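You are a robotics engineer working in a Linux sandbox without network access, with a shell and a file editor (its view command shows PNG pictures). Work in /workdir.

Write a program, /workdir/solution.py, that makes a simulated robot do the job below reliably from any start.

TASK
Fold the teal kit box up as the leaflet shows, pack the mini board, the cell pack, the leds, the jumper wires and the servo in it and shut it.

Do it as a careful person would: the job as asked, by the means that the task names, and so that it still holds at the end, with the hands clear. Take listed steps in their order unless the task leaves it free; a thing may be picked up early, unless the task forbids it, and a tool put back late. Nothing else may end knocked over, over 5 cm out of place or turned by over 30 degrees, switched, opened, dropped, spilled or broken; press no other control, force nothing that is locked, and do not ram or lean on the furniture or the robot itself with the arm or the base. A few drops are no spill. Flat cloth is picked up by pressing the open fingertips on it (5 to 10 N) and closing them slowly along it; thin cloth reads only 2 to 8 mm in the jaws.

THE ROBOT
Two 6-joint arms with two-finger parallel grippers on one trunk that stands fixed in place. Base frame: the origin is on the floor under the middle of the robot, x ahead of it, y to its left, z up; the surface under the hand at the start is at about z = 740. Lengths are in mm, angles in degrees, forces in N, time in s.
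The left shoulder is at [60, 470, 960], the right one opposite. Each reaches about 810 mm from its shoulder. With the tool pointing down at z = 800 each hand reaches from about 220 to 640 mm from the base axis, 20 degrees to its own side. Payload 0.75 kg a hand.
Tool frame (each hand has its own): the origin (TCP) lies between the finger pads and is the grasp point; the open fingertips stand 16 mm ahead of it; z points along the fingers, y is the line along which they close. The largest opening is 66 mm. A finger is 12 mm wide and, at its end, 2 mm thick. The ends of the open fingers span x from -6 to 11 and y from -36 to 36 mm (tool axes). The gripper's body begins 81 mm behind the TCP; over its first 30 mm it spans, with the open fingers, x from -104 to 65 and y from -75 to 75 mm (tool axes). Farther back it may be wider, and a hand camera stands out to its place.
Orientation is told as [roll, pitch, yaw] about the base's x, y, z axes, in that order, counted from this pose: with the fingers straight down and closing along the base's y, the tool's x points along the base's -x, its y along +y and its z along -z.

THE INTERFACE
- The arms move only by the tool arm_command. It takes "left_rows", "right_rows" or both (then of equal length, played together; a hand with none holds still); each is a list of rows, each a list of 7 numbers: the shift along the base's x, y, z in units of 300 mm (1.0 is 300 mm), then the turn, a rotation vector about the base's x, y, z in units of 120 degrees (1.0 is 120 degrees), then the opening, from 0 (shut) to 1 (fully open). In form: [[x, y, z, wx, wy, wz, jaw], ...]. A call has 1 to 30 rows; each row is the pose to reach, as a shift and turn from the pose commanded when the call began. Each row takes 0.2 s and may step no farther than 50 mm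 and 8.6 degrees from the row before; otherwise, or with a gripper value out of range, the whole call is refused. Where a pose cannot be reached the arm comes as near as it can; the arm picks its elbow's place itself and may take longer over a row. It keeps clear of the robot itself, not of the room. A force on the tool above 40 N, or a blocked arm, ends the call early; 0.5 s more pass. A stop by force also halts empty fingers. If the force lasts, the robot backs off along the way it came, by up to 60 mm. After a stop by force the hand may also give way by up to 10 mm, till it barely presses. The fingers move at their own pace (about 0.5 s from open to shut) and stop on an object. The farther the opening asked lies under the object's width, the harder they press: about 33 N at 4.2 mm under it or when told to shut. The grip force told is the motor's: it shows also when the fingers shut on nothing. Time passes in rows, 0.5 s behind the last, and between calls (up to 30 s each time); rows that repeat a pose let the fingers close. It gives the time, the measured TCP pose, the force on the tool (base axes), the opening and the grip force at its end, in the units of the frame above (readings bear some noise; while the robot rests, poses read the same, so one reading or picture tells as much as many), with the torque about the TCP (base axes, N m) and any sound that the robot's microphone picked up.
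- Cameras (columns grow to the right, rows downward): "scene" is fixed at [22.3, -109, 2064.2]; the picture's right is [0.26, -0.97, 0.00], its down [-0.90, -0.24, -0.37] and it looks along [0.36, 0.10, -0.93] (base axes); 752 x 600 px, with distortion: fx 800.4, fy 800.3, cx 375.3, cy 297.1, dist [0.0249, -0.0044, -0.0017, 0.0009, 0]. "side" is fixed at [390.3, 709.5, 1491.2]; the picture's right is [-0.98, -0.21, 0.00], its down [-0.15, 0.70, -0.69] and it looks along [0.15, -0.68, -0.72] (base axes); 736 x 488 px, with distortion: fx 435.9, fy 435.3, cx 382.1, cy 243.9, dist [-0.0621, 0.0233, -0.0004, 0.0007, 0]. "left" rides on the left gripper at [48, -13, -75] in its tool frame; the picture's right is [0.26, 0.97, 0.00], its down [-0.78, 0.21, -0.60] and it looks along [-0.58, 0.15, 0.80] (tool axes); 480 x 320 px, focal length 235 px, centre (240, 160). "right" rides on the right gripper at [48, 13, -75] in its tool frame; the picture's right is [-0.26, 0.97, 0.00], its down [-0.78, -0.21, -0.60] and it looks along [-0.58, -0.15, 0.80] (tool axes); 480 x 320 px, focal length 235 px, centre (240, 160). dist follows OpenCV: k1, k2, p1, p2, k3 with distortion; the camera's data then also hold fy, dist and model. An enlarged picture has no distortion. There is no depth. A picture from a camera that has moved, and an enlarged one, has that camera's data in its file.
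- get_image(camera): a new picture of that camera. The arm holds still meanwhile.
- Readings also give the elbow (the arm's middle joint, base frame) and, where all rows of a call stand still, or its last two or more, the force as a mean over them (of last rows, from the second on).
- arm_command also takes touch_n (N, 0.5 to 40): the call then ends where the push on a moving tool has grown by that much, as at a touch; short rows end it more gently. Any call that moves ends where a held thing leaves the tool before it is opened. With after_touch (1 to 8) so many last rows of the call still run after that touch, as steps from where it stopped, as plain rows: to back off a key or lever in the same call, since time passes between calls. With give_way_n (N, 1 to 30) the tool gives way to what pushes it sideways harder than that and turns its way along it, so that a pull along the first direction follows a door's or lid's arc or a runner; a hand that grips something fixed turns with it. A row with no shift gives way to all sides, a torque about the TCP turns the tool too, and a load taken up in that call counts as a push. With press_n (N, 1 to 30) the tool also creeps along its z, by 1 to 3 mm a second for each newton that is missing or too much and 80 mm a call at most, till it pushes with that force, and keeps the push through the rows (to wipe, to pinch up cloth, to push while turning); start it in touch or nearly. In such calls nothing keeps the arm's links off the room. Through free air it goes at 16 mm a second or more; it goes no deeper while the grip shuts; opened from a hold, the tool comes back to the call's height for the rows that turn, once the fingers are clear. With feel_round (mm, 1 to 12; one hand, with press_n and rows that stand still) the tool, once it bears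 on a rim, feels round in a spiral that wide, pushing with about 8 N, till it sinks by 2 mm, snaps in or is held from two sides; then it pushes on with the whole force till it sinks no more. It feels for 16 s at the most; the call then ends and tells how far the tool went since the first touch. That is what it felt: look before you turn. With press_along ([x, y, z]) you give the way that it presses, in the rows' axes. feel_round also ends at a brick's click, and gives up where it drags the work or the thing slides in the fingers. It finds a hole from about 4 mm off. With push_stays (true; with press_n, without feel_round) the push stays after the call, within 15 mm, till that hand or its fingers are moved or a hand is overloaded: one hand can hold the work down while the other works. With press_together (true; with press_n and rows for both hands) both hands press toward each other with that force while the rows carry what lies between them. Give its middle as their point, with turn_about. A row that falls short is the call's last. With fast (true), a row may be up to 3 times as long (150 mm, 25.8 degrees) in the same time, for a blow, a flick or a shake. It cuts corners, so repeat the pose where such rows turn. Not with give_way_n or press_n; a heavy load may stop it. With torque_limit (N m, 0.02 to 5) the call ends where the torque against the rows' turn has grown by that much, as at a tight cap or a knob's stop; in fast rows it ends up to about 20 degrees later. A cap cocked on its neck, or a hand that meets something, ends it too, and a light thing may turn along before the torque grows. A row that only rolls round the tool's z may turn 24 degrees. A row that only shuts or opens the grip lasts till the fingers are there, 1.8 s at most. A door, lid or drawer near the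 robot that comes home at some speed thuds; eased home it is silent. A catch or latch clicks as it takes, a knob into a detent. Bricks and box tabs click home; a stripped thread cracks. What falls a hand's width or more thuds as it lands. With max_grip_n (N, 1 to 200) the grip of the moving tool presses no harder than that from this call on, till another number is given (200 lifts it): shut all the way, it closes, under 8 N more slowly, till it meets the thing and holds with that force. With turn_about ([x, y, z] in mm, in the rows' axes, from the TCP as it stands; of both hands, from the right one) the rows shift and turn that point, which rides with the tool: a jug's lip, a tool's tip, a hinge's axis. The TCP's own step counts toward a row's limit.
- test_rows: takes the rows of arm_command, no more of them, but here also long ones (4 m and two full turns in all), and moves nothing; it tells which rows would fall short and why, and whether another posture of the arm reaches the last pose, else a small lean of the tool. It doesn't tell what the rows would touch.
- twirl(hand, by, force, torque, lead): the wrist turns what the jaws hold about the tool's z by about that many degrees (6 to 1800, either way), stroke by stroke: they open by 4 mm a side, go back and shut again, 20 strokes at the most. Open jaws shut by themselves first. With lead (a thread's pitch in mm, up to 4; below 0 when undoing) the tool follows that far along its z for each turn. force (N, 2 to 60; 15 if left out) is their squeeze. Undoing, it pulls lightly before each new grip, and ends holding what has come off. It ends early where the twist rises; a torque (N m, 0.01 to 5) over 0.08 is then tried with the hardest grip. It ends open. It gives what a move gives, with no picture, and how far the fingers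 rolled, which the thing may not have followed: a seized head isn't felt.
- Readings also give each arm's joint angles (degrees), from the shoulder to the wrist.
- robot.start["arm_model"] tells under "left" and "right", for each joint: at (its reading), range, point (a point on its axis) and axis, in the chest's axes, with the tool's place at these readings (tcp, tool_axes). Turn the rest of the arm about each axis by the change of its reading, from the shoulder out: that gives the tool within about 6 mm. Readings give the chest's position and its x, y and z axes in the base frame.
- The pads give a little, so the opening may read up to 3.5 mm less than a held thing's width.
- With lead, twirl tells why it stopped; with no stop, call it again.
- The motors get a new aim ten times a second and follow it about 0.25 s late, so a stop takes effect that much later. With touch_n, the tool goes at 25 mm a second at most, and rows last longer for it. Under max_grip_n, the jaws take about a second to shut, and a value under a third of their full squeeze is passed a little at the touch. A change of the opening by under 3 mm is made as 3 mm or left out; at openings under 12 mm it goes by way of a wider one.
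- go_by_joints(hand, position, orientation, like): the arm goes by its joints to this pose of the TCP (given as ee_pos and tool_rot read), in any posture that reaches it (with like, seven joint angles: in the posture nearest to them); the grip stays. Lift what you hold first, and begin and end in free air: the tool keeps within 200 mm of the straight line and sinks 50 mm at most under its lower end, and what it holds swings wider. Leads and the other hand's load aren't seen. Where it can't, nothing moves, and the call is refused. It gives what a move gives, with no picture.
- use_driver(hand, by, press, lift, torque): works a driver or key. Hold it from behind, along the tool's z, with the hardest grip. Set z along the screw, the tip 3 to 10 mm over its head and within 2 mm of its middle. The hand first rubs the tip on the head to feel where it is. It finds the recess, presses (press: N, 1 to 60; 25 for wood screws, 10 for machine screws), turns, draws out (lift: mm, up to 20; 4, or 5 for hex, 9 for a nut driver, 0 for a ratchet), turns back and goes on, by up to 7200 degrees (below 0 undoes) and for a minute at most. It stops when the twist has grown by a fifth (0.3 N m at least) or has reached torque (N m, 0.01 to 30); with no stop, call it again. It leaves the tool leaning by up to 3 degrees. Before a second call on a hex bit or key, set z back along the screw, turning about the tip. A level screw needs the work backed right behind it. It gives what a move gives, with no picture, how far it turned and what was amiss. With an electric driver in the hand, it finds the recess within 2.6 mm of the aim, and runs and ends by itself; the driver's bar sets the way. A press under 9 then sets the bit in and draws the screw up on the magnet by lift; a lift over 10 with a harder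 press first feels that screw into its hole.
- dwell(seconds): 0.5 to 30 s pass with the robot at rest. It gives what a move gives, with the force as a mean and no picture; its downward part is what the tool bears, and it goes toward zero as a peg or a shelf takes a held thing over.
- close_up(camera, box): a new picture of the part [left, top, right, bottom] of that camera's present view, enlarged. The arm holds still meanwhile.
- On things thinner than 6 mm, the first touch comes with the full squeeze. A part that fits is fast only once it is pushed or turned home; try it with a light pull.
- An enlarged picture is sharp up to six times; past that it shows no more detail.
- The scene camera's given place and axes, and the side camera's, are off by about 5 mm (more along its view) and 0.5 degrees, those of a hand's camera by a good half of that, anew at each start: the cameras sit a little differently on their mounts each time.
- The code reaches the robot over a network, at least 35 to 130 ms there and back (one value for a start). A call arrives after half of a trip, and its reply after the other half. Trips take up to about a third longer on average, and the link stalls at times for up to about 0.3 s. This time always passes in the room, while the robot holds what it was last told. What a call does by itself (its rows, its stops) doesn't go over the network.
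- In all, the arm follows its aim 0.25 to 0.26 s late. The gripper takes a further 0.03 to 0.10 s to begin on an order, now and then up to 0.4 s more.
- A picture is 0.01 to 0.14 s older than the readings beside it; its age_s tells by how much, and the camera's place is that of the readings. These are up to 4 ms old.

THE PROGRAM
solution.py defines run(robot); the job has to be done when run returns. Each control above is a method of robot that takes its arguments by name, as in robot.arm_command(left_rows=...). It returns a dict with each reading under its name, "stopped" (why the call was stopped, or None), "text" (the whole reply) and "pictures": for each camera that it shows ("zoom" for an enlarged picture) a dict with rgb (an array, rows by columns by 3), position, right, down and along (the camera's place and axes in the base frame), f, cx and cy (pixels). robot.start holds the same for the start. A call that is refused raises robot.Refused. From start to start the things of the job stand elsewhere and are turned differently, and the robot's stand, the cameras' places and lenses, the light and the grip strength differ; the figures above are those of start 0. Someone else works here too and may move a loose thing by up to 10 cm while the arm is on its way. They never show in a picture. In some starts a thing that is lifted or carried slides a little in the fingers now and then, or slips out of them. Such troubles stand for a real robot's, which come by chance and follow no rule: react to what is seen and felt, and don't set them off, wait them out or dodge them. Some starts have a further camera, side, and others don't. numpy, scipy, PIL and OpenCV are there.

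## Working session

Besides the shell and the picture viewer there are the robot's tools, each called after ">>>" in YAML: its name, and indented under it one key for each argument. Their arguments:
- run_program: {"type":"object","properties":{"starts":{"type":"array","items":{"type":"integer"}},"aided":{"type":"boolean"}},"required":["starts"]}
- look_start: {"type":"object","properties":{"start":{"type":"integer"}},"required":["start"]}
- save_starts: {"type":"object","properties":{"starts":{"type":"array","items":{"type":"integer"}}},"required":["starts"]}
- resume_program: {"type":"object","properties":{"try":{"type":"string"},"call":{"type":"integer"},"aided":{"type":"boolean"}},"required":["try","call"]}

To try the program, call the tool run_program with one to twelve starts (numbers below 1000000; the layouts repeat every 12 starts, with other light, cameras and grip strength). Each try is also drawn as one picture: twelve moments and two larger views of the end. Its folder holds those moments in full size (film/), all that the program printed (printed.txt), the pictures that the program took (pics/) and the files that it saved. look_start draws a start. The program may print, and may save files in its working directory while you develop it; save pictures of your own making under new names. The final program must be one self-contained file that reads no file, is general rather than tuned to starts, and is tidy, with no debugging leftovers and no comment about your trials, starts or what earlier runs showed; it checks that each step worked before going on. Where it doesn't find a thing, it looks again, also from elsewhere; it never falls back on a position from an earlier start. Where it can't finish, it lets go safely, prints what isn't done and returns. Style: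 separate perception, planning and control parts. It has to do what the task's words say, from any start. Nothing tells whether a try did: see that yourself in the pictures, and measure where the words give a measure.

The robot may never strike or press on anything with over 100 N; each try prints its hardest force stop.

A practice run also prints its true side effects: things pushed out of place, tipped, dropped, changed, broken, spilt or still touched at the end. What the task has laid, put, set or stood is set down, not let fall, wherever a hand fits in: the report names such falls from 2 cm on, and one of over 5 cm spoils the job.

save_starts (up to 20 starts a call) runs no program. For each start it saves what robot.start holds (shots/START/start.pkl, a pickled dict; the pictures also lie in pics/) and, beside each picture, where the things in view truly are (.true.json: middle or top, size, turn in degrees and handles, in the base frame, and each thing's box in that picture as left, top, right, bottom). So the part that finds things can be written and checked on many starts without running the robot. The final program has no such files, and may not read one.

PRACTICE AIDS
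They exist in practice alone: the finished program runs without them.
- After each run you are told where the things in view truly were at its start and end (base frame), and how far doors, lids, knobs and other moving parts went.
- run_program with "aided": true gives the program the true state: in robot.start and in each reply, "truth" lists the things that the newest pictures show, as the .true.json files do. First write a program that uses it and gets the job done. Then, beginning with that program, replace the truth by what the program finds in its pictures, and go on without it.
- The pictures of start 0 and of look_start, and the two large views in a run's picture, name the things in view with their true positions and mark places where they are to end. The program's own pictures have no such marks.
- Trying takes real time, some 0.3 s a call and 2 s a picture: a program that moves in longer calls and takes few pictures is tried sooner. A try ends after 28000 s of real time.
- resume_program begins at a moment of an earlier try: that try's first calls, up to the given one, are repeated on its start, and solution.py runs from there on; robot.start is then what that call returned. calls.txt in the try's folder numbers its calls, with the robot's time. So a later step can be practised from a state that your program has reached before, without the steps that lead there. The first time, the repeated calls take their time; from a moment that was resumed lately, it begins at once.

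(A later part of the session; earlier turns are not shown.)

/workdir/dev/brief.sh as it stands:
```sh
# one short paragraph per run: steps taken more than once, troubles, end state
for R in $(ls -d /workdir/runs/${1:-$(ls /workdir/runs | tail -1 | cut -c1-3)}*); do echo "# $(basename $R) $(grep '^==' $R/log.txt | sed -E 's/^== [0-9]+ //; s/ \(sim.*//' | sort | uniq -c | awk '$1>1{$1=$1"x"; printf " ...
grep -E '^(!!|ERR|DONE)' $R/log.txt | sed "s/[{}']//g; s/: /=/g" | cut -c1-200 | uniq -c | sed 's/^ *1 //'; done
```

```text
truly, at the start (base frame, mm): teal kit box middle [485.0, 54.0, 741.0], turned -9.0 degrees; mini board middle [351.0, -267.0, 748.0], turned 45.0 degrees; teal kit box inside top [485.0, 56.0, 743.0], turned -9.0 degrees; cell pack middle [464.0, -201.0, 748.0], turned 157.0 degrees; leds middle [620.0, -282.0, 748.0], turned 96.0 degrees; jumper wires middle [468.0, -364.0, 748.0], turned 36.0 degrees; servo middle [512.0, -284.0, 749.0], turned -125.0 degrees; teal kit box inner wall middle [458.0, -119.0, 741.0], turned to -0.0 degrees (shut 90.0, open 0.0); teal kit box wall top middle [463.0, -87.0, 741.0], turned to -0.0 degrees (shut 90.0, open 0.0); teal kit box left side middle [365.0, 72.0, 741.0], turned to 0.0 degrees (shut 90.0, open 0.0); teal kit box left front ear middle [349.0, -34.0, 741.0], turned to -0.0 degrees (shut 90.0, open 0.0); teal kit box front wall middle [468.0, -55.0, 741.0], turned to -0.0 degrees (shut 90.0, open 0.0); teal kit box left back ear middle [382.0, 179.0, 741.0], turned to 0.0 degrees (shut 90.0, open 0.0); teal kit box right front ear middle [587.0, -70.0, 741.0], turned to -0.0 degrees (shut 90.0, open 0.0); teal kit box back wall middle [501.0, 164.0, 741.0], turned to -0.0 degrees (shut 90.0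, open 0.0); teal kit box left lid wing middle [409.0, 288.0, 741.0], turned to 0.0 degrees (shut 90.0, open 0.0)
truly, at the end (base frame, mm): teal kit box middle [408.0, -131.0, 741.0], turned 0.0 degrees; mini board middle [369.0, -95.0, 751.0], turned 91.0 degrees; teal kit box inside top [408.0, -129.0, 743.0], turned 0.0 degrees; cell pack middle [454.0, -163.0, 751.0], turned 91.0 degrees; leds middle [410.0, -163.0, 751.0], turned 91.0 degrees; jumper wires middle [420.0, -97.0, 751.0], turned 91.0 degrees; servo middle [363.0, -168.0, 752.0], turned -91.0 degrees; green keycap middle [345.0, 492.0, 746.0], turned -88.0 degrees; white keycap middle [397.0, 492.0, 746.0], turned -96.0 degrees; purple keycap middle [345.0, 442.0, 746.0], turned -92.0 degrees; keypad case middle [445.0, 612.0, 757.0], turned -90.0 degrees; blue keycap middle [397.0, 442.0, 746.0], turned -94.0 degrees; pink keycap middle [449.0, 492.0, 746.0], turned -89.0 degrees; orange keycap middle [345.0, 392.0, 746.0], turned -87.0 degrees; yellow keycap middle [449.0, 442.0, 746.0], turned -83.0 degrees; red keycap middle [397.0, 392.0, 746.0], turned -90.0 degrees
truly, parts that move: teal kit box inner wall turns from 90 (shut) to 0 (open) degrees: -0 at the start, -0 to 109.4 on the way, 90.4 at the end; teal kit box wall top turns from 90 (shut) to 0 (open) degrees: -0 at the start, -0.1 to 98 on the way, 88.9 at the end; teal kit box left side turns from 90 (shut) to 0 (open) degrees: 0 at the start, 0 to 161.5 on the way, 89.6 at the end; teal kit box left front ear turns from 90 (shut) to 0 (open) degrees: -0 at the start, -78.6 to 170.5 on the way, 89.6 at the end; teal kit box front wall turns from 90 (shut) to 0 (open) degrees: -0 at the start, -0 to 90.4 on the way, 89.5 at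 the end; teal kit box left back ear turns from 90 (shut) to 0 (open) degrees: 0 at the start, -78.5 to 166.7 on the way, 89.5 at the end; teal kit box right front ear turns from 90 (shut) to 0 (open) degrees: -0 at the start, -78.8 to 168.4 on the way, 89.6 at the end; teal kit box back wall turns from 90 (shut) to 0 (open) degrees: -0 at the start, -0.1 to 90.4 on the way, 87.9 at the end

start 390: the program ran to its end; ended at 900 s after 569 calls; force stops 0; side effects: none; picture: runs/080_start390/film.png
truly, at the start (base frame, mm): teal kit box middle [460.0, 51.0, 741.0], turned -7.0 degrees; mini board middle [296.0, -380.0, 748.0], turned -113.0 degrees; teal kit box inside top [460.0, 53.0, 743.0], turned -7.0 degrees; cell pack middle [621.0, -249.0, 748.0], turned -58.0 degrees; leds middle [452.0, -369.0, 748.0], turned 60.0 degrees; jumper wires middle [614.0, -359.0, 748.0], turned -109.0 degrees; servo middle [320.0, -274.0, 749.0], turned 125.0 degrees; teal kit box left side middle [340.0, 65.0, 741.0], turned to 0.0 degrees (shut 90.0, open 0.0); teal kit box left front ear middle [328.0, -42.0, 741.0], turned to -0.0 degrees (shut 90.0, open 0.0); teal kit box front wall middle [447.0, -59.0, 741.0], turned to -0.0 degrees (shut 90.0, open 0.0); teal kit box left back ear middle [353.0, 172.0, 741.0], turned to 0.0 degrees (shut 90.0, open 0.0); teal kit box wall top middle [443.0, -91.0, 741.0], turned to -0.0 degrees (shut 90.0, open 0.0); teal kit box inner wall middle [440.0, -123.0, 741.0], turned to -0.0 degrees (shut 90.0, open 0.0); teal kit box back wall middle [473.0, 161.0, 741.0], turned to -0.0 degrees (shut 90.0, open 0.0); teal kit box right side middle [580.0, 37.0, 741.0], turned to -0.0 degrees (shut 90.0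, open 0.0); teal kit box right front ear middle [567.0, -70.0, 741.0], turned to -0.0 degrees (shut 90.0, open 0.0)
truly, at the end (base frame, mm): teal kit box middle [406.0, -124.0, 741.0], turned 0.0 degrees; mini board middle [368.0, -91.0, 751.0], turned -89.0 degrees; teal kit box inside top [406.0, -122.0, 743.0], turned 0.0 degrees; cell pack middle [451.0, -142.0, 751.0], turned -90.0 degrees; leds middle [408.0, -157.0, 751.0], turned 89.0 degrees; jumper wires middle [417.0, -90.0, 751.0], turned -91.0 degrees; servo middle [358.0, -158.0, 752.0], turned 90.0 degrees; green keycap middle [345.0, 492.0, 746.0], turned -88.0 degrees; white keycap middle [397.0, 492.0, 746.0], turned -96.0 degrees; purple keycap middle [345.0, 442.0, 746.0], turned -92.0 degrees; keypad case middle [445.0, 612.0, 757.0], turned -90.0 degrees; blue keycap middle [397.0, 442.0, 746.0], turned -94.0 degrees; pink keycap middle [449.0, 492.0, 746.0], turned -89.0 degrees; orange keycap middle [345.0, 392.0, 746.0], turned -87.0 degrees; yellow keycap middle [449.0, 442.0, 746.0], turned -83.0 degrees; red keycap middle [397.0, 392.0, 746.0], turned -90.0 degrees
truly, parts that move: teal kit box left side turns from 90 (shut) to 0 (open) degrees: 0 at the start, 0 to 161.6 on the way, 89.6 at the end; teal kit box left front ear turns from 90 (shut) to 0 (open) degrees: -0 at the start, -77.4 to 165.2 on the way, 89.6 at the end; teal kit box front wall turns from 90 (shut) to 0 (open) degrees: -0 at the start, -0 to 90.4 on the way, 89.5 at the end; teal kit box left back ear turns from 90 (shut) to 0 (open) degrees: 0 at the start, -78.9 to 165.3 on the way, 89.5 at the end; teal kit box wall top turns from 90 (shut) to 0 (open) degrees: -0 at the start, -0.1 to 98.1 on the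 way, 89.8 at the end; teal kit box inner wall turns from 90 (shut) to 0 (open) degrees: -0 at the start, -0 to 109.6 on the way, 89.5 at the end; teal kit box back wall turns from 90 (shut) to 0 (open) degrees: -0 at the start, -0.1 to 90.4 on the way, 87.9 at the end; teal kit box right side turns from 90 (shut) to 0 (open) degrees: -0 at the start, -0 to 161.9 on the way, 89.8 at the end

start 391: the program ran to its end; ended at 994 s after 632 calls; force stops 0; side effects: none; picture: runs/080_start391/film.png
truly, at the start (base frame, mm): teal kit box middle [408.0, 71.0, 741.0], turned -17.0 degrees; mini board middle [266.0, -293.0, 748.0], turned -140.0 degrees; teal kit box inside top [409.0, 73.0, 743.0], turned -17.0 degrees; cell pack middle [355.0, -231.0, 748.0], turned -18.0 degrees; leds middle [535.0, -279.0, 748.0], turned 28.0 degrees; jumper wires middle [507.0, -176.0, 748.0], turned 33.0 degrees; servo middle [459.0, -353.0, 749.0], turned 84.0 degrees; teal kit box left front ear middle [262.0, 2.0, 741.0], turned to -0.0 degrees (shut 90.0, open 0.0); teal kit box left side middle [293.0, 106.0, 741.0], turned to 0.0 degrees (shut 90.0, open 0.0); teal kit box front wall middle [376.0, -35.0, 741.0], turned to -0.0 degrees (shut 90.0, open 0.0); teal kit box wall top middle [367.0, -66.0, 741.0], turned to -0.0 degrees (shut 90.0, open 0.0); teal kit box inner wall middle [358.0, -97.0, 741.0], turned to -0.0 degrees (shut 90.0, open 0.0); teal kit box left back ear middle [323.0, 209.0, 741.0], turned to 0.0 degrees (shut 90.0, open 0.0); teal kit box right front ear middle [493.0, -66.0, 741.0], turned to -0.0 degrees (shut 90.0, open 0.0); teal kit box back wall middle [440.0, 177.0, 741.0], turned to -0.0 degrees (shut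 90.0, open 0.0); teal kit box right side middle [524.0, 37.0, 741.0], turned to -0.0 degrees (shut 90.0, open 0.0)
truly, at the end (base frame, mm): teal kit box middle [400.0, -126.0, 741.0], turned 1.0 degrees; mini board middle [359.0, -97.0, 751.0], turned -88.0 degrees; teal kit box inside top [400.0, -124.0, 743.0], turned 1.0 degrees; cell pack middle [446.0, -155.0, 751.0], turned -89.0 degrees; leds middle [402.0, -163.0, 751.0], turned 91.0 degrees; jumper wires middle [409.0, -92.0, 751.0], turned 91.0 degrees; servo middle [354.0, -163.0, 752.0], turned 90.0 degrees; green keycap middle [295.0, 542.0, 746.0], turned -88.0 degrees; white keycap middle [347.0, 543.0, 746.0], turned -96.0 degrees; purple keycap middle [295.0, 492.0, 746.0], turned -92.0 degrees; blue keycap middle [347.0, 493.0, 746.0], turned -94.0 degrees; pink keycap middle [399.0, 542.0, 746.0], turned -89.0 degrees; keypad case middle [395.0, 663.0, 757.0], turned -90.0 degrees; yellow keycap middle [399.0, 493.0, 746.0], turned -83.0 degrees; orange keycap middle [295.0, 443.0, 746.0], turned -87.0 degrees; red keycap middle [347.0, 443.0, 746.0], turned -90.0 degrees
truly, parts that move: teal kit box left front ear turns from 90 (shut) to 0 (open) degrees: -0 at the start, -78.6 to 166.5 on the way, 89.6 at the end; teal kit box left side turns from 90 (shut) to 0 (open) degrees: 0 at the start, 0 to 161.8 on the way, 89.6 at the end; teal kit box front wall turns from 90 (shut) to 0 (open) degrees: -0 at the start, -0 to 90.4 on the way, 89.5 at the end; teal kit box wall top turns from 90 (shut) to 0 (open) degrees: -0 at the start, -0.1 to 98.3 on the way, 90.7 at the end; teal kit box inner wall turns from 90 (shut) to 0 (open) degrees: -0 at the start, -1 to 110.2 on the way, 88.6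 at the end; teal kit box left back ear turns from 90 (shut) to 0 (open) degrees: 0 at the start, -78.8 to 166 on the way, 89.5 at the end; teal kit box right front ear turns from 90 (shut) to 0 (open) degrees: -0 at the start, -78.8 to 165.2 on the way, 89.6 at the end; teal kit box back wall turns from 90 (shut) to 0 (open) degrees: -0 at the start, -0.1 to 90.4 on the way, 87.9 at the end
```

```bash
cd /workdir && sh dev/brief.sh 080; grep -n "fold the front wall" -A45 runs/080_start383/log.txt | cut -c1-220 | head -75
```

```text
# 080_start380 2x pack the jumper wires; 2x pack the servo; 2x put the cell pack aside; 
DONE 654 sim 1001 real 593 FW=90, nfe=90, NW=90, WT=89, IW=90, ffe=90, BW=88, FAR=90, nbe=90, TK=86, LID=94, nwg=92, fbe=90, fwg=93
# 080_start381 
DONE 591 sim 895 real 534 NW=90, nbe=90, BW=88, nfe=90, nwg=91, FW=90, LID=94, WT=89, FAR=90, fbe=90, fwg=92, ffe=90, IW=90, TK=86
# 080_start382 
DONE 596 sim 934 real 553 nfe=90, FW=90, WT=89, IW=90, NW=90, ffe=90, nbe=90, BW=88, FAR=90, LID=94, nwg=94, fbe=90, fwg=92, TK=85
# 080_start383 2x pack the jumper wires; 
!! fold the front wall=stopped in row 2 (left hand)=the force on the tool passed its limit at 40 N (the readings are from after the stop); the commanded pose is now the measured one
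DONE 672 sim 1038 real 600 nfe=90, NW=90, FW=90, WT=89, IW=90, nbe=90, BW=88, ffe=90, FAR=90, nwg=92, LID=94, fbe=90, fwg=92, TK=86
# 080_start384 
DONE 618 sim 929 real 583 NW=90, nfe=90, FW=90, nbe=90, WT=88, BW=88, IW=91, FAR=90, ffe=90, TK=86, LID=94, nwg=91, fbe=90, fwg=92
# 080_start385 
DONE 648 sim 1015 real 590 NW=90, nfe=90, FW=90, WT=91, nbe=90, IW=88, BW=88, FAR=90, ffe=90, LID=94, nwg=92, fbe=90, fwg=92, TK=85
# 080_start386 2x move the box for the near wall; 
DONE 622 sim 921 real 562 FW=90, WT=89, nfe=90, NW=90, IW=91, ffe=90, FAR=90, BW=88, nbe=90, LID=94, nwg=89, fbe=90, fwg=94, TK=86
# 080_start387 2x pack the cell pack; 
!! pack the cell pack=the cell pack is not in the fingers
DONE 606 sim 899 real 559 NW=90, nbe=90, nfe=90, BW=88, nwg=92, FW=90, WT=89, LID=94, IW=90, fbe=90, FAR=90, fwg=92, ffe=90, TK=86
# 080_start388 2x pack the leds; 2x put the mini board aside; 
!! put the mini board aside=the mini board is not in the fingers
DONE 677 sim 1022 real 598 NW=90, nbe=90, BW=88, nfe=90, FW=90, nwg=93, WT=90, LID=94, FAR=90, TK=86, fbe=90, fwg=92, ffe=90, IW=89
# 080_start389 
!! scene sees servo None None None
DONE 597 sim 942 real 563 IW=90, WT=89, NW=90, nfe=90, FW=90, nbe=90, ffe=90, BW=88, nwg=89, LID=94, fbe=90, FAR=90, fwg=94, TK=86
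# 080_start390 
DONE 569 sim 900 real 545 NW=90, nfe=90, FW=90, nbe=90, WT=90, IW=90, BW=88, FAR=90, ffe=90, LID=94, nwg=91, fbe=90, fwg=92, TK=86
# 080_start391 
DONE 632 sim 993 real 583 nfe=90, NW=90, FW=90, WT=91, IW=89, nbe=90, ffe=90, BW=88, FAR=90, LID=94, nwg=92, fbe=90, fwg=93, TK=86
295:== 364 fold the front wall (sim 542 real 322)
296-  365 press:24 L -0,42,98 e -0,-0,-2 F -4,5,1 | 
297-  366 look [393.5   2.4] 1.8 q0.97 err [ 0.9 -0.4  0.8] 
298-  367 press:28 L -2,43,13 e -2,1,-3 F -1,-0,3 | 
299-  368 press:29 L -1,42,5 e -1,-0,1 F -5,7,26 | box(390,5,0 y1 t0) 
300-  369 look [395.5   0. ] 1.8 q0.96 err [0.9 0.2 0.8] 
301-  370 fold_front:308 R -5,-188,74 e -5,-2,-3 F -4,-1,2 | 
302-  371 fold_front:316 R -0,-153,131 e -0,-1,-2 F 6,3,-1 | FW=40 
303-  372 fold_front:318 R -1,-140,69 e -1,2,-1 F -5,-4,2 | FW=44 
304-  373 fold_front:321 R -1,-112,70 e -1,1,-3 F -4,-4,2 | FW=60 WT=57 
305-  374 fold_front:321 R -1,-88,69 e -1,1,-2 F -5,-5,3 | FW=74 WT=60 
306-  375 fold_front:327 R -2,-64,62 e -2,1,-1 F -4,-6,4 | FW=89 ffe=90 
307-  376 fold_front:327 R -1,-61,51 e -1,-1,-2 F -5,-8,5 | nfe=93 WT=80 IW=9 
308-  377 fold_front:327 R -1,-61,41 e 0,-1,-3 F -3,-6,6 | NW=90 WT=96 IW=15 
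309-  379 fold_front:327 R -1,-62,31 e -0,-1,-3 F -2,-4,5 | nfe=91 IW=34  STOP:stopped in row 2 (right hand): the held thing left the tool;
310-  381 fold_front:327 R -1,-68,22 e -1,-1,-1 F -3,-5,6 | IW=55  STOP:stopped in row 2 (right hand): the held thing left the tool;
311-  382 pinch_inner_wall:343 R 0,-70,20 e -0,-3,-0 F -6,-12,3 | IW=61 
312-  383 pinch_inner_wall:343 R 0,-74,22 e 0,2,1 F 5,5,-3 w18.4 | NW=89 WT=77 IW=91 
313-  384 pinch_inner_wall:343 R -0,-77,22 e -0,-1,1 F 5,0,-2 w13.7 | WT=71 IW=102 
314-  385 pinch_inner_wall:343 R 0,-79,23 e 0,-3,1 F 4,-4,2 w9.4 | nfe=90 IW=109 
315-  386 pinch_inner_wall:343 R -0,-78,22 e 0,-2,1 F 3,-2,-0 w10.1 | 
316-  387 pinch_inner_wall:343 R 0,-79,22 e 0,-1,1 F -4,-8,0 w8.6 | WT=76 IW=104 
317-  388 pinch_inner_wall:343 R 1,-80,16 e 1,-5,-3 F -0,1,1 | IW=102 
318-  389 pinch_inner_wall:343 R 0,-79,16 e 0,0,0 F -1,-3,1 w8.6 | WT=78  STOP:stopped in row 2 (left hand): the force on the tool passed i
319:!! fold the front wall: stopped in row 2 (left hand): the force on the tool passed its limit at 40 N (the readings are from after the stop); the commanded pose is now the measured one
320-  390 let_go:116 R -0,-80,16 e -1,-1,-0 F 1,3,-2 | 
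321-  391 let_go:118 R -17,-79,81 e -1,0,-3 F 5,4,-2 | IW=101 
322-  392 let_go:118 L -2,73,65 e 0,2,-5 F 4,-5,-3 | 
323-  393 clear_view:108 L -2,75,163 e 0,4,-7 F -0,0,-3 | 
324-  395 clear_view:108 R -18,-80,167 e -1,-0,-3 F 0,0,-3 | 
325-397 look [396.5  -1.5] 1.7 q0.86 err [ 1.8 -0.3  0.7] NW=88 FAR=90 FW=91 WT=90(79) IW=60(100)
326-== 399 seat the tabs (sim 595 real 351)
327-  400 press:24 L -3,44,100 e -3,2,-0 F -5,5,-0 | 
328-  401 look [396.5  -1.5] 1.6 q0.96 err [ 1.9 -0.4  0.7] WT=90(79) IW=90(100)
329-  402 press:28 L -3,43,15 e -3,1,-1 F 0,-2,2 | 
330-  403 press:29 L -2,43,5 e -2,1,1 F -5,7,28 | box(392,2,0 y1 t0) 
331-  404 look [397.7  -3. ] 1.7 q0.95 err [1.1 0.1 0.7] WT=90(79) IW=90(100)
332-  405 fold_front:308 R -4,-186,74 e -4,-0,-3 F -3,-1,3 | 
333-  406 fold_front:323 R -4,-71,68 e -4,5,0 F -2,-1,-3 | 
334-  407 fold_front:327 R -2,-64,59 e -2,1,-3 F -1,-4,-2 | 
335-  408 fold_front:327 R -2,-60,50 e -2,-0,-3 F -5,-8,3 | WT=80  heard:click, click
336-  409 fold_front:327 R -6,-60,37 e -5,-1,-7 F -4,-7,2 | IW=99 
337-  410 fold_front:327 R -5,-63,28 e -4,-1,-6 F -4,-6,3 | 
338-  411 fold_front:327 R -4,-67,18 e -4,-0,-5 F -3,-6,2 | 
339-  412 pinch_inner_wall:343 R -3,-70,16 e -3,-3,-4 F -6,-12,1 | WT=81 
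340-  413 pinch_inner_wall:343 R 0,-77,16 e 0,-2,-5 F 7,3,-0 w9.4 | 
341-  414 pinch_inner_wall:343 R 0,-78,16 e 0,-2,-5 F 8,3,-2 w8.6 | 
342-  415 pinch_inner_wall:343 R -0,-78,16 e -0,-2,-6 F 7,-0,-0 w9.0 | 
343-  416 pinch_inner_wall:343 R 0,-77,16 e 0,-2,-5 F 7,0,-1 w9.7 | 
344-  417 pinch_inner_wall:343 R -2,-79,17 e -2,-1,-5 F -4,-9,1 w8.6 | 
345-  418 pinch_inner_wall:343 R -1,-77,13 e -1,-2,-6 F 2,3,0 | 
346-  419 pinch_inner_wall:343 R -2,-80,12 e -2,-2,-7 F 6,8,-6 w8.3 | 
347-  420 fold_front:330 R -0,-78,81 e -0,-2,-4 F -0,-0,-3 | IW=97 
348-  421 press_wall_top:349 R 0,-78,63 e 0,0,2 F -3,-0,29 | WT=90 IW=90 
349-  422 press_wall_top:351 R -1,-79,82 e -1,-1,-3 F -1,0,-3 | 
350-  423 clear_view:108 L -2,42,5 e -1,-0,0 F -4,6,7 | 
351-  424 clear_view:108 L -1,42,164 e 0,-0,-6 F 0,0,-3 | box(393,0,0 y1 t0) 
352-  426 clear_view:108 R 0,-81,165 e 0,-3,-5 F 0,0,-3 | 
353-428 look [398.6  -5. ] 1.2 q0.87 err [0.9 0.2 0.2] NW=89 FAR=91 FW=91 WT=90 IW=60(89)
354-== 430 move the box for the near wing (sim 644 real 377)
355-  431 tow:94 R -8,-82,90 e -3,-4,-4 F -3,-3,1 | 
356-  432 look [398.5  -5. ] 1.2 q0.86 err [0.9 0.1 0.3] 
357-  433 tow:97 R -1,-79,45 e -1,-1,1 F -1,-1,12 w8.6 | 
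358-  434 tow:98 R -7,-211,46 e 0,1,2 F 4,5,1 w8.6 | box(389,-133,1 y0 t0) 
359-  435 tow:100 R 1,-81,45 e 1,-3,1 F 4,3,-0 | 
360-  436 tow:101 R -6,-81,94 e -1,-0,-1 F 1,-1,-3 | 
361-  437 clear_view:108 R -8,-81,166 e -3,-0,-4 F -1,-0,-3 | 
362-  439 look [ 396.  -138.2] 0.2 q0.87 err [ 2.4 -0.   0.3] 
363-== 441 fold the near wing (sim 660 real 386)
364-  442 press:24 R 45,209,84 e -0,3,-1 F -8,-7,2 | 
```

```bash
cd /workdir && rm -rf src_080 && cp -r src src_080 && sh dev/build.sh; wc solution.py; cat src/a_base.py src/e_control.py
```

```text
unused run
lines 2196
  2196  13751 109487 solution.py
import collections
import contextlib
import functools
import itertools
import re

import cv2
import numpy as np
from scipy.spatial.transform import Rotation


# ======================================================================== geometry helpers

TABLE = 740.0
X, Y, Z = np.eye(3)
DOWN = np.diag([-1.0, 1.0, -1.0])
HANDS = ("left", "right")
OTHER = {"left": "right", "right": "left"}


class Trouble(Exception):
    """A step could not be done."""


def unit(v):
    v = np.asarray(v, float)
    return v / np.linalg.norm(v)


def turn(rotvec):
    """Rotation matrix of a rotation vector in degrees."""
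    return cv2.Rodrigues(np.radians(np.asarray(rotvec, float)))[0]


def rotvec(R):
    return Rotation.from_matrix(R).as_rotvec(degrees=True)


def cos(a):
    return np.cos(np.radians(a))


def sin(a):
    return np.sin(np.radians(a))


def about_y(a):
    c, s = cos(a), sin(a)
    return np.array([[c, 0, s], [0, 1, 0], [-s, 0, c]])


def about_z(a):
    c, s = cos(a), sin(a)
    return np.array([[c, -s, 0], [s, c, 0], [0, 0, 1]])


def wrap(a, period=360.0):
    return (a + period / 2) % period - period / 2


def tool_axes(along, closing):
    """Tool orientation with the fingers along one direction, closing nearest to another."""
    z = unit(along)
    y = unit(np.asarray(closing, float) - np.dot(closing, z) * z)
    return np.stack([np.cross(y, z), y, z], 1)


def from_rpy(angles):
    return Rotation.from_euler("xyz", angles, degrees=True).as_matrix() @ DOWN


def to_rpy(R):
    return Rotation.from_matrix(R @ DOWN).as_euler("xyz", degrees=True)


class Frame:
    """A level frame on the table, given by x, y and a turn about the vertical."""

    def __init__(self, x, y, yaw):
        self.origin = np.array([x, y, TABLE], float)
        self.yaw = float(yaw)
        self.R = about_z(yaw)

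    def at(self, *p):
        return self.origin + self.dir(*p)

    def dir(self, *d):
        return np.asarray(d[0] if len(d) == 1 else d, float) @ self.R.T

    def local(self, p):
        return (np.asarray(p, float) - self.origin) @ self.R

    def moved(self, du, dv, dyaw=0.0):
        return Frame(*self.at(du, dv, 0)[:2], self.yaw + dyaw)

    def toward(self, other, share):
        return Frame(*(self.origin + share * (other.origin - self.origin))[:2],
                     self.yaw + share * wrap(other.yaw - self.yaw))

    def carried(self, start, goal):
        """Where this frame gets to when it goes along with another from start to goal."""
        return Frame(*goal.at(start.local(self.origin))[:2], self.yaw + goal.yaw - start.yaw)

    def is_near(self, other, mm, degrees):
        return np.linalg.norm(self.origin - other.origin) < mm and abs(wrap(self.yaw - other.yaw)) < degrees


# ======================================================================== arm kinematics

UPPER_ARM, FOREARM, HAND_LENGTH, ELBOW_BEND = 305.94, 300.0, 200.0, 11.31
TIP = 16.0
OPENING = 66.0
JOINT_MIN = np.array([-175, -104, 2, -175, -105, -175.0])
JOINT_MAX = np.array([175, 70, 178, 175, 126, 175.0])


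class Chain:
    """The arm as its motors read it: joint angles to the TCP and back."""

    def __init__(self, hand):
        self.sign = -1 if hand == "left" else 1
        self.shoulder = np.array([60.0, -470.0 * self.sign, 960.0])

    def links(self, q):
        """Elbow, wrist, tool orientation and the six joint axes."""
        waist = about_z(self.sign * q[0])
        elbow = self.shoulder + UPPER_ARM * (waist @ about_y(q[1] + ELBOW_BEND))[:, 2]
        fore = waist @ about_y(q[1] + q[2])
        rolled = fore @ about_z(self.sign * q[3])
        R = rolled @ about_y(q[4]) @ about_z(self.sign * q[5])
        axes = np.array([self.sign * Z, waist[:, 1], waist[:, 1], self.sign * fore[:, 2],
                         rolled[:, 1], self.sign * R[:, 2]])
        return elbow, elbow + FOREARM * fore[:, 2], R, axes

    def forward(self, q):
        _, wrist, R, _ = self.links(q)
        return wrist + HAND_LENGTH * R[:, 2], R

    def inverse(self, p, R, near=None):
        """Joint angles for a TCP pose, and the reach to spare (mm)."""
        d = p - HAND_LENGTH * R[:, 2] - self.shoulder
        spare = UPPER_ARM + FOREARM - np.linalg.norm(d)
        r = UPPER_ARM + FOREARM - max(spare, 1e-3)
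        waist = np.degrees(np.arctan2(d[1], d[0]))
        line = np.degrees(np.arctan2(np.hypot(d[0], d[1]), d[2]))
        upper = line - np.degrees(np.arccos((UPPER_ARM ** 2 + r * r - FOREARM ** 2) / (2 * UPPER_ARM * r)))
        fore = line + np.degrees(np.arccos((FOREARM ** 2 + r * r - UPPER_ARM ** 2) / (2 * FOREARM * r)))
        M = (about_z(waist) @ about_y(fore)).T @ R
        pitch = np.degrees(np.arccos(np.clip(M[2, 2], -1, 1)))
        rolls = np.degrees([np.arctan2(M[1, 2], M[0, 2]), np.arctan2(M[2, 1], -M[2, 0])])
        shoulder = upper - ELBOW_BEND
        options = []
        for flip in (0, 180):
            a, b = wrap(self.sign * (rolls + flip))
            q = np.array([self.sign * waist, shoulder, fore - shoulder, a, -pitch if flip else pitch, b])
            if near is not None:
                q[[3, 5]] = near[[3, 5]] + wrap(q[[3, 5]] - near[[3, 5]])
            options.append(q)
        if near is None:
            return min(options, key=lambda q: abs(q[3]) + 0.4 * abs(q[5]) + 1000 * (joint_margin(q) < 4)), spare
        return min(options, key=lambda q: np.abs(q - near).sum()), spare

    def statics(self, q):
        """Jacobian of the fingertips (m per rad) and the levers of the links' weights."""
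        elbow, wrist, R, axes = self.links(q)
        tip = wrist + (HAND_LENGTH + TIP) * R[:, 2]
        pivots = np.array([self.shoulder, self.shoulder, elbow, wrist, wrist, wrist])
        out = about_z(self.sign * q[0])[:, 0]
        levers = np.array([elbow - self.shoulder, wrist - elbow, HAND_LENGTH * R[:, 2]]) @ out / 300
        return np.cross(axes, tip - pivots).T / 1000, levers


class ArmModel:
    """Where the hand and its camera truly are for given joint readings.

    The errors are joint offsets (6), the shoulder's place (6), the camera's mount (6) and flex (2).
    """

    SPREAD = np.array([2.0] * 6 + [10, 10, 5, 0.5, 0.5, 1] + [3, 3, 4, 0.4, 0.4, 0.4] + [0.5, 0.5])

    def __init__(self, hand):
        self.chain = Chain(hand)
        self.errors = np.zeros(len(self.SPREAD))

    def _offsets(self, q, e):
        lever = self.chain.statics(q)[1]
        return e[:6] + [0, e[18] * (lever @ [1, 0.6, 0.2]), e[19] * (lever @ [0, 1, 0.35]), 0, 0, 0]

    def tcp(self, q, errors=None):
        e = self.errors if errors is None else errors
        p, R = self.chain.forward(q + self._offsets(q, e))
        base = turn(e[9:12])
        return self.chain.shoulder + e[6:9] + base @ (p - self.chain.shoulder), base @ R

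    def tip(self, q, errors=None):
        p, R = self.tcp(q, errors)
        return p + TIP * R[:, 2], R

    def camera(self, q, mount, errors=None):
        """Place and axes of the hand's camera; mount is its given place and axes in the tool frame."""
        e = self.errors if errors is None else errors
        p, R = self.tcp(q, e)
        return p + R @ (mount[0] + e[12:15]), R @ turn(e[15:18]) @ mount[1]

    def joints(self, tip, R, near=None):
        """Joint readings that put the fingertips at a true pose, and the reach to spare."""
        e, base = self.errors, turn(self.errors[9:12])
        p = self.chain.shoulder + base.T @ (tip - TIP * R[:, 2] - self.chain.shoulder - e[6:9])
        q, spare = self.chain.inverse(p, base.T @ R, None if near is None else near + e[:6])
        return q - self._offsets(q - e[:6], e), spare


def joint_margin(q):
    return min((q - JOINT_MIN).min(), (JOINT_MAX - q).min())

# ======================================================================== control

DEAD_BAND = np.array([0.29, 0.68, 0.47, 0.2, 0.15, 0.3])      # joint friction, degrees
STIFFNESS = np.array([85, 200, 180, 45, 150, 10.0])           # N m per radian
SAG = np.array([[0, 0, 0], [1.0, 0.3, 0.5], [0, 0.3, 0.9], [0, 0, 0], [0, 0, 0], [0, 0, 0]])
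ROW_TIME = 0.2
PARKING = {"left": np.array([300, 560, 1000.0]), "right": np.array([300, -540, 1000.0])}


class Aim:
    """A way point: fingertips' middle, tool axes, opening (mm) and the force to exert (N).

    What is left out stays as it was.
    """

    def __init__(self, tip=None, R=None, jaw=None, force=None):
        self.tip = None if tip is None else np.asarray(tip, float)
        self.R = R
        self.jaw = jaw
        self.force = None if force is None else np.zeros(3) + force

    def after(self, last):
        return Aim(*(getattr(last, k) if getattr(self, k) is None else getattr(self, k)
                     for k in ("tip", "R", "jaw", "force")))

    def toward(self, other, share):
        return Aim(self.tip + share * (other.tip - self.tip),
                   turn(share * rotvec(other.R @ self.R.T)) @ self.R,
                   self.jaw + share * (other.jaw - self.jaw),
                   self.force + share * (other.force - self.force))


class Arm:
    """One arm: its latest readings, what is wanted of it and what it was last told."""

    def __init__(self, name, reading):
        self.name = name
        self.model = ArmModel(name)
        self.read(reading)
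        self.drag = np.zeros(6)
        self.told = self.model.chain.forward(self.q)
        self.aim = Aim(jaw=OPENING, force=0)
        self.adopt()

    def read(self, reading):
        self.q = np.delete(reading[self.name + "_joint angles"], 2)
        self.width = reading[self.name + "_width"]
        self.force = np.array(reading[self.name + "_ft_force"])
        self.read_pose = np.array(reading[self.name + "_ee_pos"]), from_rpy(reading[self.name + "_tool_rot"])

    @property
    def tip(self):
        return self.model.tip(self.q)[0]

    @property
    def R(self):
        return self.model.tip(self.q)[1]

    def adopt(self):
        """Take the place where the hand has got to as the one wanted."""
        self.aim = Aim(self.tip, self.R).after(self.aim)
        self.wanted = self.q.copy()

    def can_reach(self, tip, R, spare=8.0):
        q, left = self.model.joints(tip, R)
        return left > spare and joint_margin(q) > 4 and abs(q[4]) > 6

    def nearest(self, tip, R):
        """The nearest point toward the shoulder that the hand can get to."""
        for _ in range(30):
            if self.model.joints(tip, R)[1] > 8:
                break
            tip = tip + 8 * unit((self.model.chain.shoulder - tip + HAND_LENGTH * R[:, 2]) * [1, 1, 0])
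        return tip

    def eased(self, tip, R):
        """A way point at this pose, turned as little as keeps the wrist's joints well inside their ranges."""
        q = self.model.joints(tip, R, self.wanted)[0]
        return Aim(tip, self.model.tip(np.clip(q, JOINT_MIN + 10, JOINT_MAX - 10))[1] if joint_margin(q) < 10 else R)

    def follow(self, aims, near=None):
        """The joints after going straight through these way points; None if the wrist would have to turn over."""
        last, q = aims[0], self.model.joints(aims[0].tip, aims[0].R, near)[0]
        for aim in aims[1:]:
            aim = aim.after(last)
            for share in np.linspace(0.1, 1, 10):
                step = last.toward(aim, share)
                new, spare = self.model.joints(step.tip, step.R, q)
                if spare < 3 or joint_margin(new) < 3 or abs(new[4]) < 8 or np.abs(new - q).max() > 40:
                    return None
                q = new
            last = aim
        return q

    def setpoint(self, q, drag, force):
        """The pose to command so that the soft joints come to q, moving against friction."""
        J, levers = self.model.chain.statics(q)
        lead = DEAD_BAND * drag - SAG @ levers + np.degrees(J.T @ force / STIFFNESS)
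        return self.model.chain.forward(q + lead)

    def rows(self, aims):
        """For each aim: the pose to command, the aim itself, its joints and their direction of travel."""
        rows, q, drag = [], self.wanted, self.drag
        for aim in aims:
            new, spare = self.model.joints(aim.tip, aim.R, q)
            if spare < 1 or joint_margin(new) < 1:
                raise Trouble(f"the {self.name} hand cannot reach {np.round(aim.tip)}")
            drag, q = np.clip(drag + (new - q) / 0.1, -1, 1), new
            rows.append((self.setpoint(q, drag, aim.force), aim, q, drag))
        return rows


class Rig:
    """The robot's controls, in true coordinates."""

    def __init__(self, robot):
        self.robot = robot
        self.arms = {h: Arm(h, robot.start) for h in HANDS}
        self.left, self.right = self.arms["left"], self.arms["right"]
        self.clicks = 0

    def call(self, control, **arguments):
        try:
            reply = getattr(self.robot, control)(**arguments)
        except self.robot.Refused as refusal:
            raise Trouble(f"{control} was refused: {refusal}") from None
        if "left_ee_pos" in reply:
            for arm in self.arms.values():
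                arm.read(reply)
        self.clicks += str(reply.get("heard")).count("click")
        return reply

    def bulk(self):
        """Balls (middle, radius) that hold both arms."""
        balls = []
        for arm in self.arms.values():
            elbow, wrist, R, _ = arm.model.chain.links(arm.q)
            for a, b in ((arm.model.chain.shoulder, elbow), (elbow, wrist)):
                balls += [(a + (b - a) * share, 85) for share in np.linspace(0, 1, 6)]
            balls += [(arm.tip - back * R[:, 2], radius) for back, radius in ((30, 70), (120, 140))]
        return balls

    def hand_view(self, hand):
        """A picture by a hand's camera, with the joints and the camera's given mount."""
        arm = self.arms[hand]
        view = View(self.call("get_image", camera=hand)["pictures"][hand])
        p, R = arm.read_pose
        mount = (view.place - p) @ R, R.T @ view.axes
        view.place, view.axes = arm.model.camera(arm.q, mount)
        return view, arm.q.copy(), mount

    def _halted(self, hands):
        """After a stop, the commanded pose is the one from which the arm sags to where it is."""
        for arm in (self.arms[h] for h in hands):
            arm.told = arm.setpoint(arm.q, np.zeros(6), np.zeros(3))
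            arm.aim = Aim(force=0).after(arm.aim)
            arm.adopt()

    def jump(self, hand, tip, R, near=None):
        """Go by the joints through free air; this also makes the commanded pose known."""
        arm = self.arms[hand]
        q, _ = arm.model.joints(tip, R, near)
        pose = arm.model.chain.forward(q)
        reply = self.call("go_by_joints", hand=hand, position=pose[0].tolist(), orientation=to_rpy(pose[1]).tolist(),
                          like=np.insert(q, 2, 0).tolist())
        if reply["stopped"]:
            self._halted([hand])
            raise Trouble(reply["stopped"])
        arm.told, arm.drag, arm.aim = pose, np.zeros(6), Aim(force=0).after(arm.aim)
        arm.adopt()

    def move(self, speed=130.0, spin=35.0, hold=0, **paths):
        """Lead one or both hands through way points, given as left=... and right=..., in step."""
        paths = {h: p if isinstance(p, list) else [p] for h, p in paths.items()}
        fine = {h: [] for h in paths}
        last = {h: self.arms[h].aim for h in paths}
        for i in range(max(map(len, paths.values()))):
            goal = {h: p[min(i, len(p) - 1)].after(last[h]) for h, p in paths.items()}
            need = max(max(np.linalg.norm(goal[h].tip - last[h].tip) / speed,
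                           np.linalg.norm(rotvec(goal[h].R @ last[h].R.T)) / spin,
                           np.linalg.norm(goal[h].force - last[h].force) / 20) for h in paths)
            n = max(1, int(np.ceil(need / ROW_TIME - 1e-6)))
            for h in paths:
                fine[h] += [last[h].toward(goal[h], k / n) for k in range(1, n + 1)]
            last = goal
        rows = {h: self.arms[h].rows(fine[h] + fine[h][-1:] * hold) for h in paths}
        while any(rows.values()):
            rows = self._within_limits(rows)
            done = self._send({h: r[:30] for h, r in rows.items()})
            rows = {h: r[done:] for h, r in rows.items()}

    def _within_limits(self, rows):
        """Split rows that step farther than the interface allows."""
        out = {h: [] for h in rows}
        before = {h: self.arms[h].told for h in rows}
        for step in zip(*rows.values()):
            shifts = {h: (r[0][0] - before[h][0], rotvec(r[0][1] @ before[h][1].T)) for h, r in zip(rows, step)}
            n = 1 + int(max(max(np.linalg.norm(d) / 47, np.linalg.norm(w) / 8.3) for d, w in shifts.values()))
            for h, row in zip(rows, step):
                (p, R), (d, w) = before[h], shifts[h]
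                out[h] += [((p + d * k / n, turn(w * k / n) @ R),) + row[1:] for k in range(1, n + 1)]
                before[h] = row[0]
        return out

    def _send(self, rows):
        """Play rows; gives how many of them were done."""
        arguments = {}
        for h, part in rows.items():
            p0, R0 = self.arms[h].told
            arguments[h + "_rows"] = [
                np.r_[(p - p0) / 300, rotvec(R @ R0.T) / 120, np.clip(aim.jaw / OPENING, 0, 1)].tolist()
                for (p, R), aim, _, _ in part]
        reply = self.call("arm_command", **arguments)
        stopped = reply["stopped"] or ""
        row = re.search(r"row (\d+)", stopped)
        done = min(int(row[1]) if row else 30, len(next(iter(rows.values()))))
        for h, part in rows.items():
            arm = self.arms[h]
            arm.told, arm.aim, arm.wanted, arm.drag = part[done - 1]
        if "left the tool" in stopped:       # also comes when a fold gives way between the fingers
            for arm in (self.arms[h] for h in rows):
                arm.told = arm.setpoint(arm.q, np.zeros(6), np.zeros(3))
            return max(done - 1, 1)
        if stopped or "out of reach" in reply["text"]:
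            self._halted(rows)
            raise Trouble(stopped or "a pose was out of reach")
        return done

    def rise(self, hand, height):
        """Stop pushing and go up to at least this height over the table."""
        arm = self.arms[hand]
        if arm.aim.force.any():
            arm.adopt()
            self.move(**{hand: Aim(force=0)})
        if arm.aim.tip[2] < TABLE + height - 5:
            self.move(**{hand: arm.eased(arm.nearest(np.r_[arm.aim.tip[:2], TABLE + height], arm.aim.R), arm.aim.R)})

    def back_off(self, hand, distance):
        """Stop pushing and draw the fingers back along themselves."""
        arm = self.arms[hand]
        arm.adopt()
        self.move(**{hand: [Aim(force=0), Aim(arm.tip - distance * arm.R[:, 2])]})

    def travel(self, hand, tip, R, jaw, height, near=None):
        """Go up to a height, across, and down to a pose, in the usual posture or else the one near given joints."""
        arm = self.arms[hand]
        self.rise(hand, height)
        over = Aim(arm.nearest(np.r_[tip[:2], max(tip[2], TABLE + height)], R), R, jaw)
        posture, reached = arm.model.joints(over.tip, R, near)[0], arm.follow([arm.aim, over], arm.wanted)
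        if reached is None or np.abs(reached - posture).max() > 1:
            self.rise(hand, 170)
            self.jump(hand, arm.nearest(np.r_[tip[:2], max(over.tip[2], TABLE + 190)], R), R, posture)
        self.move(speed=200, spin=40, **{hand: [over, Aim(tip)]})

    def park(self, *hands):
        """Take hands up and aside, out of the scene camera's way."""
        for hand in hands:
            if np.linalg.norm(self.arms[hand].tip - PARKING[hand]) > 40:
                self.rise(hand, 170)
                self.jump(hand, PARKING[hand], DOWN)
```

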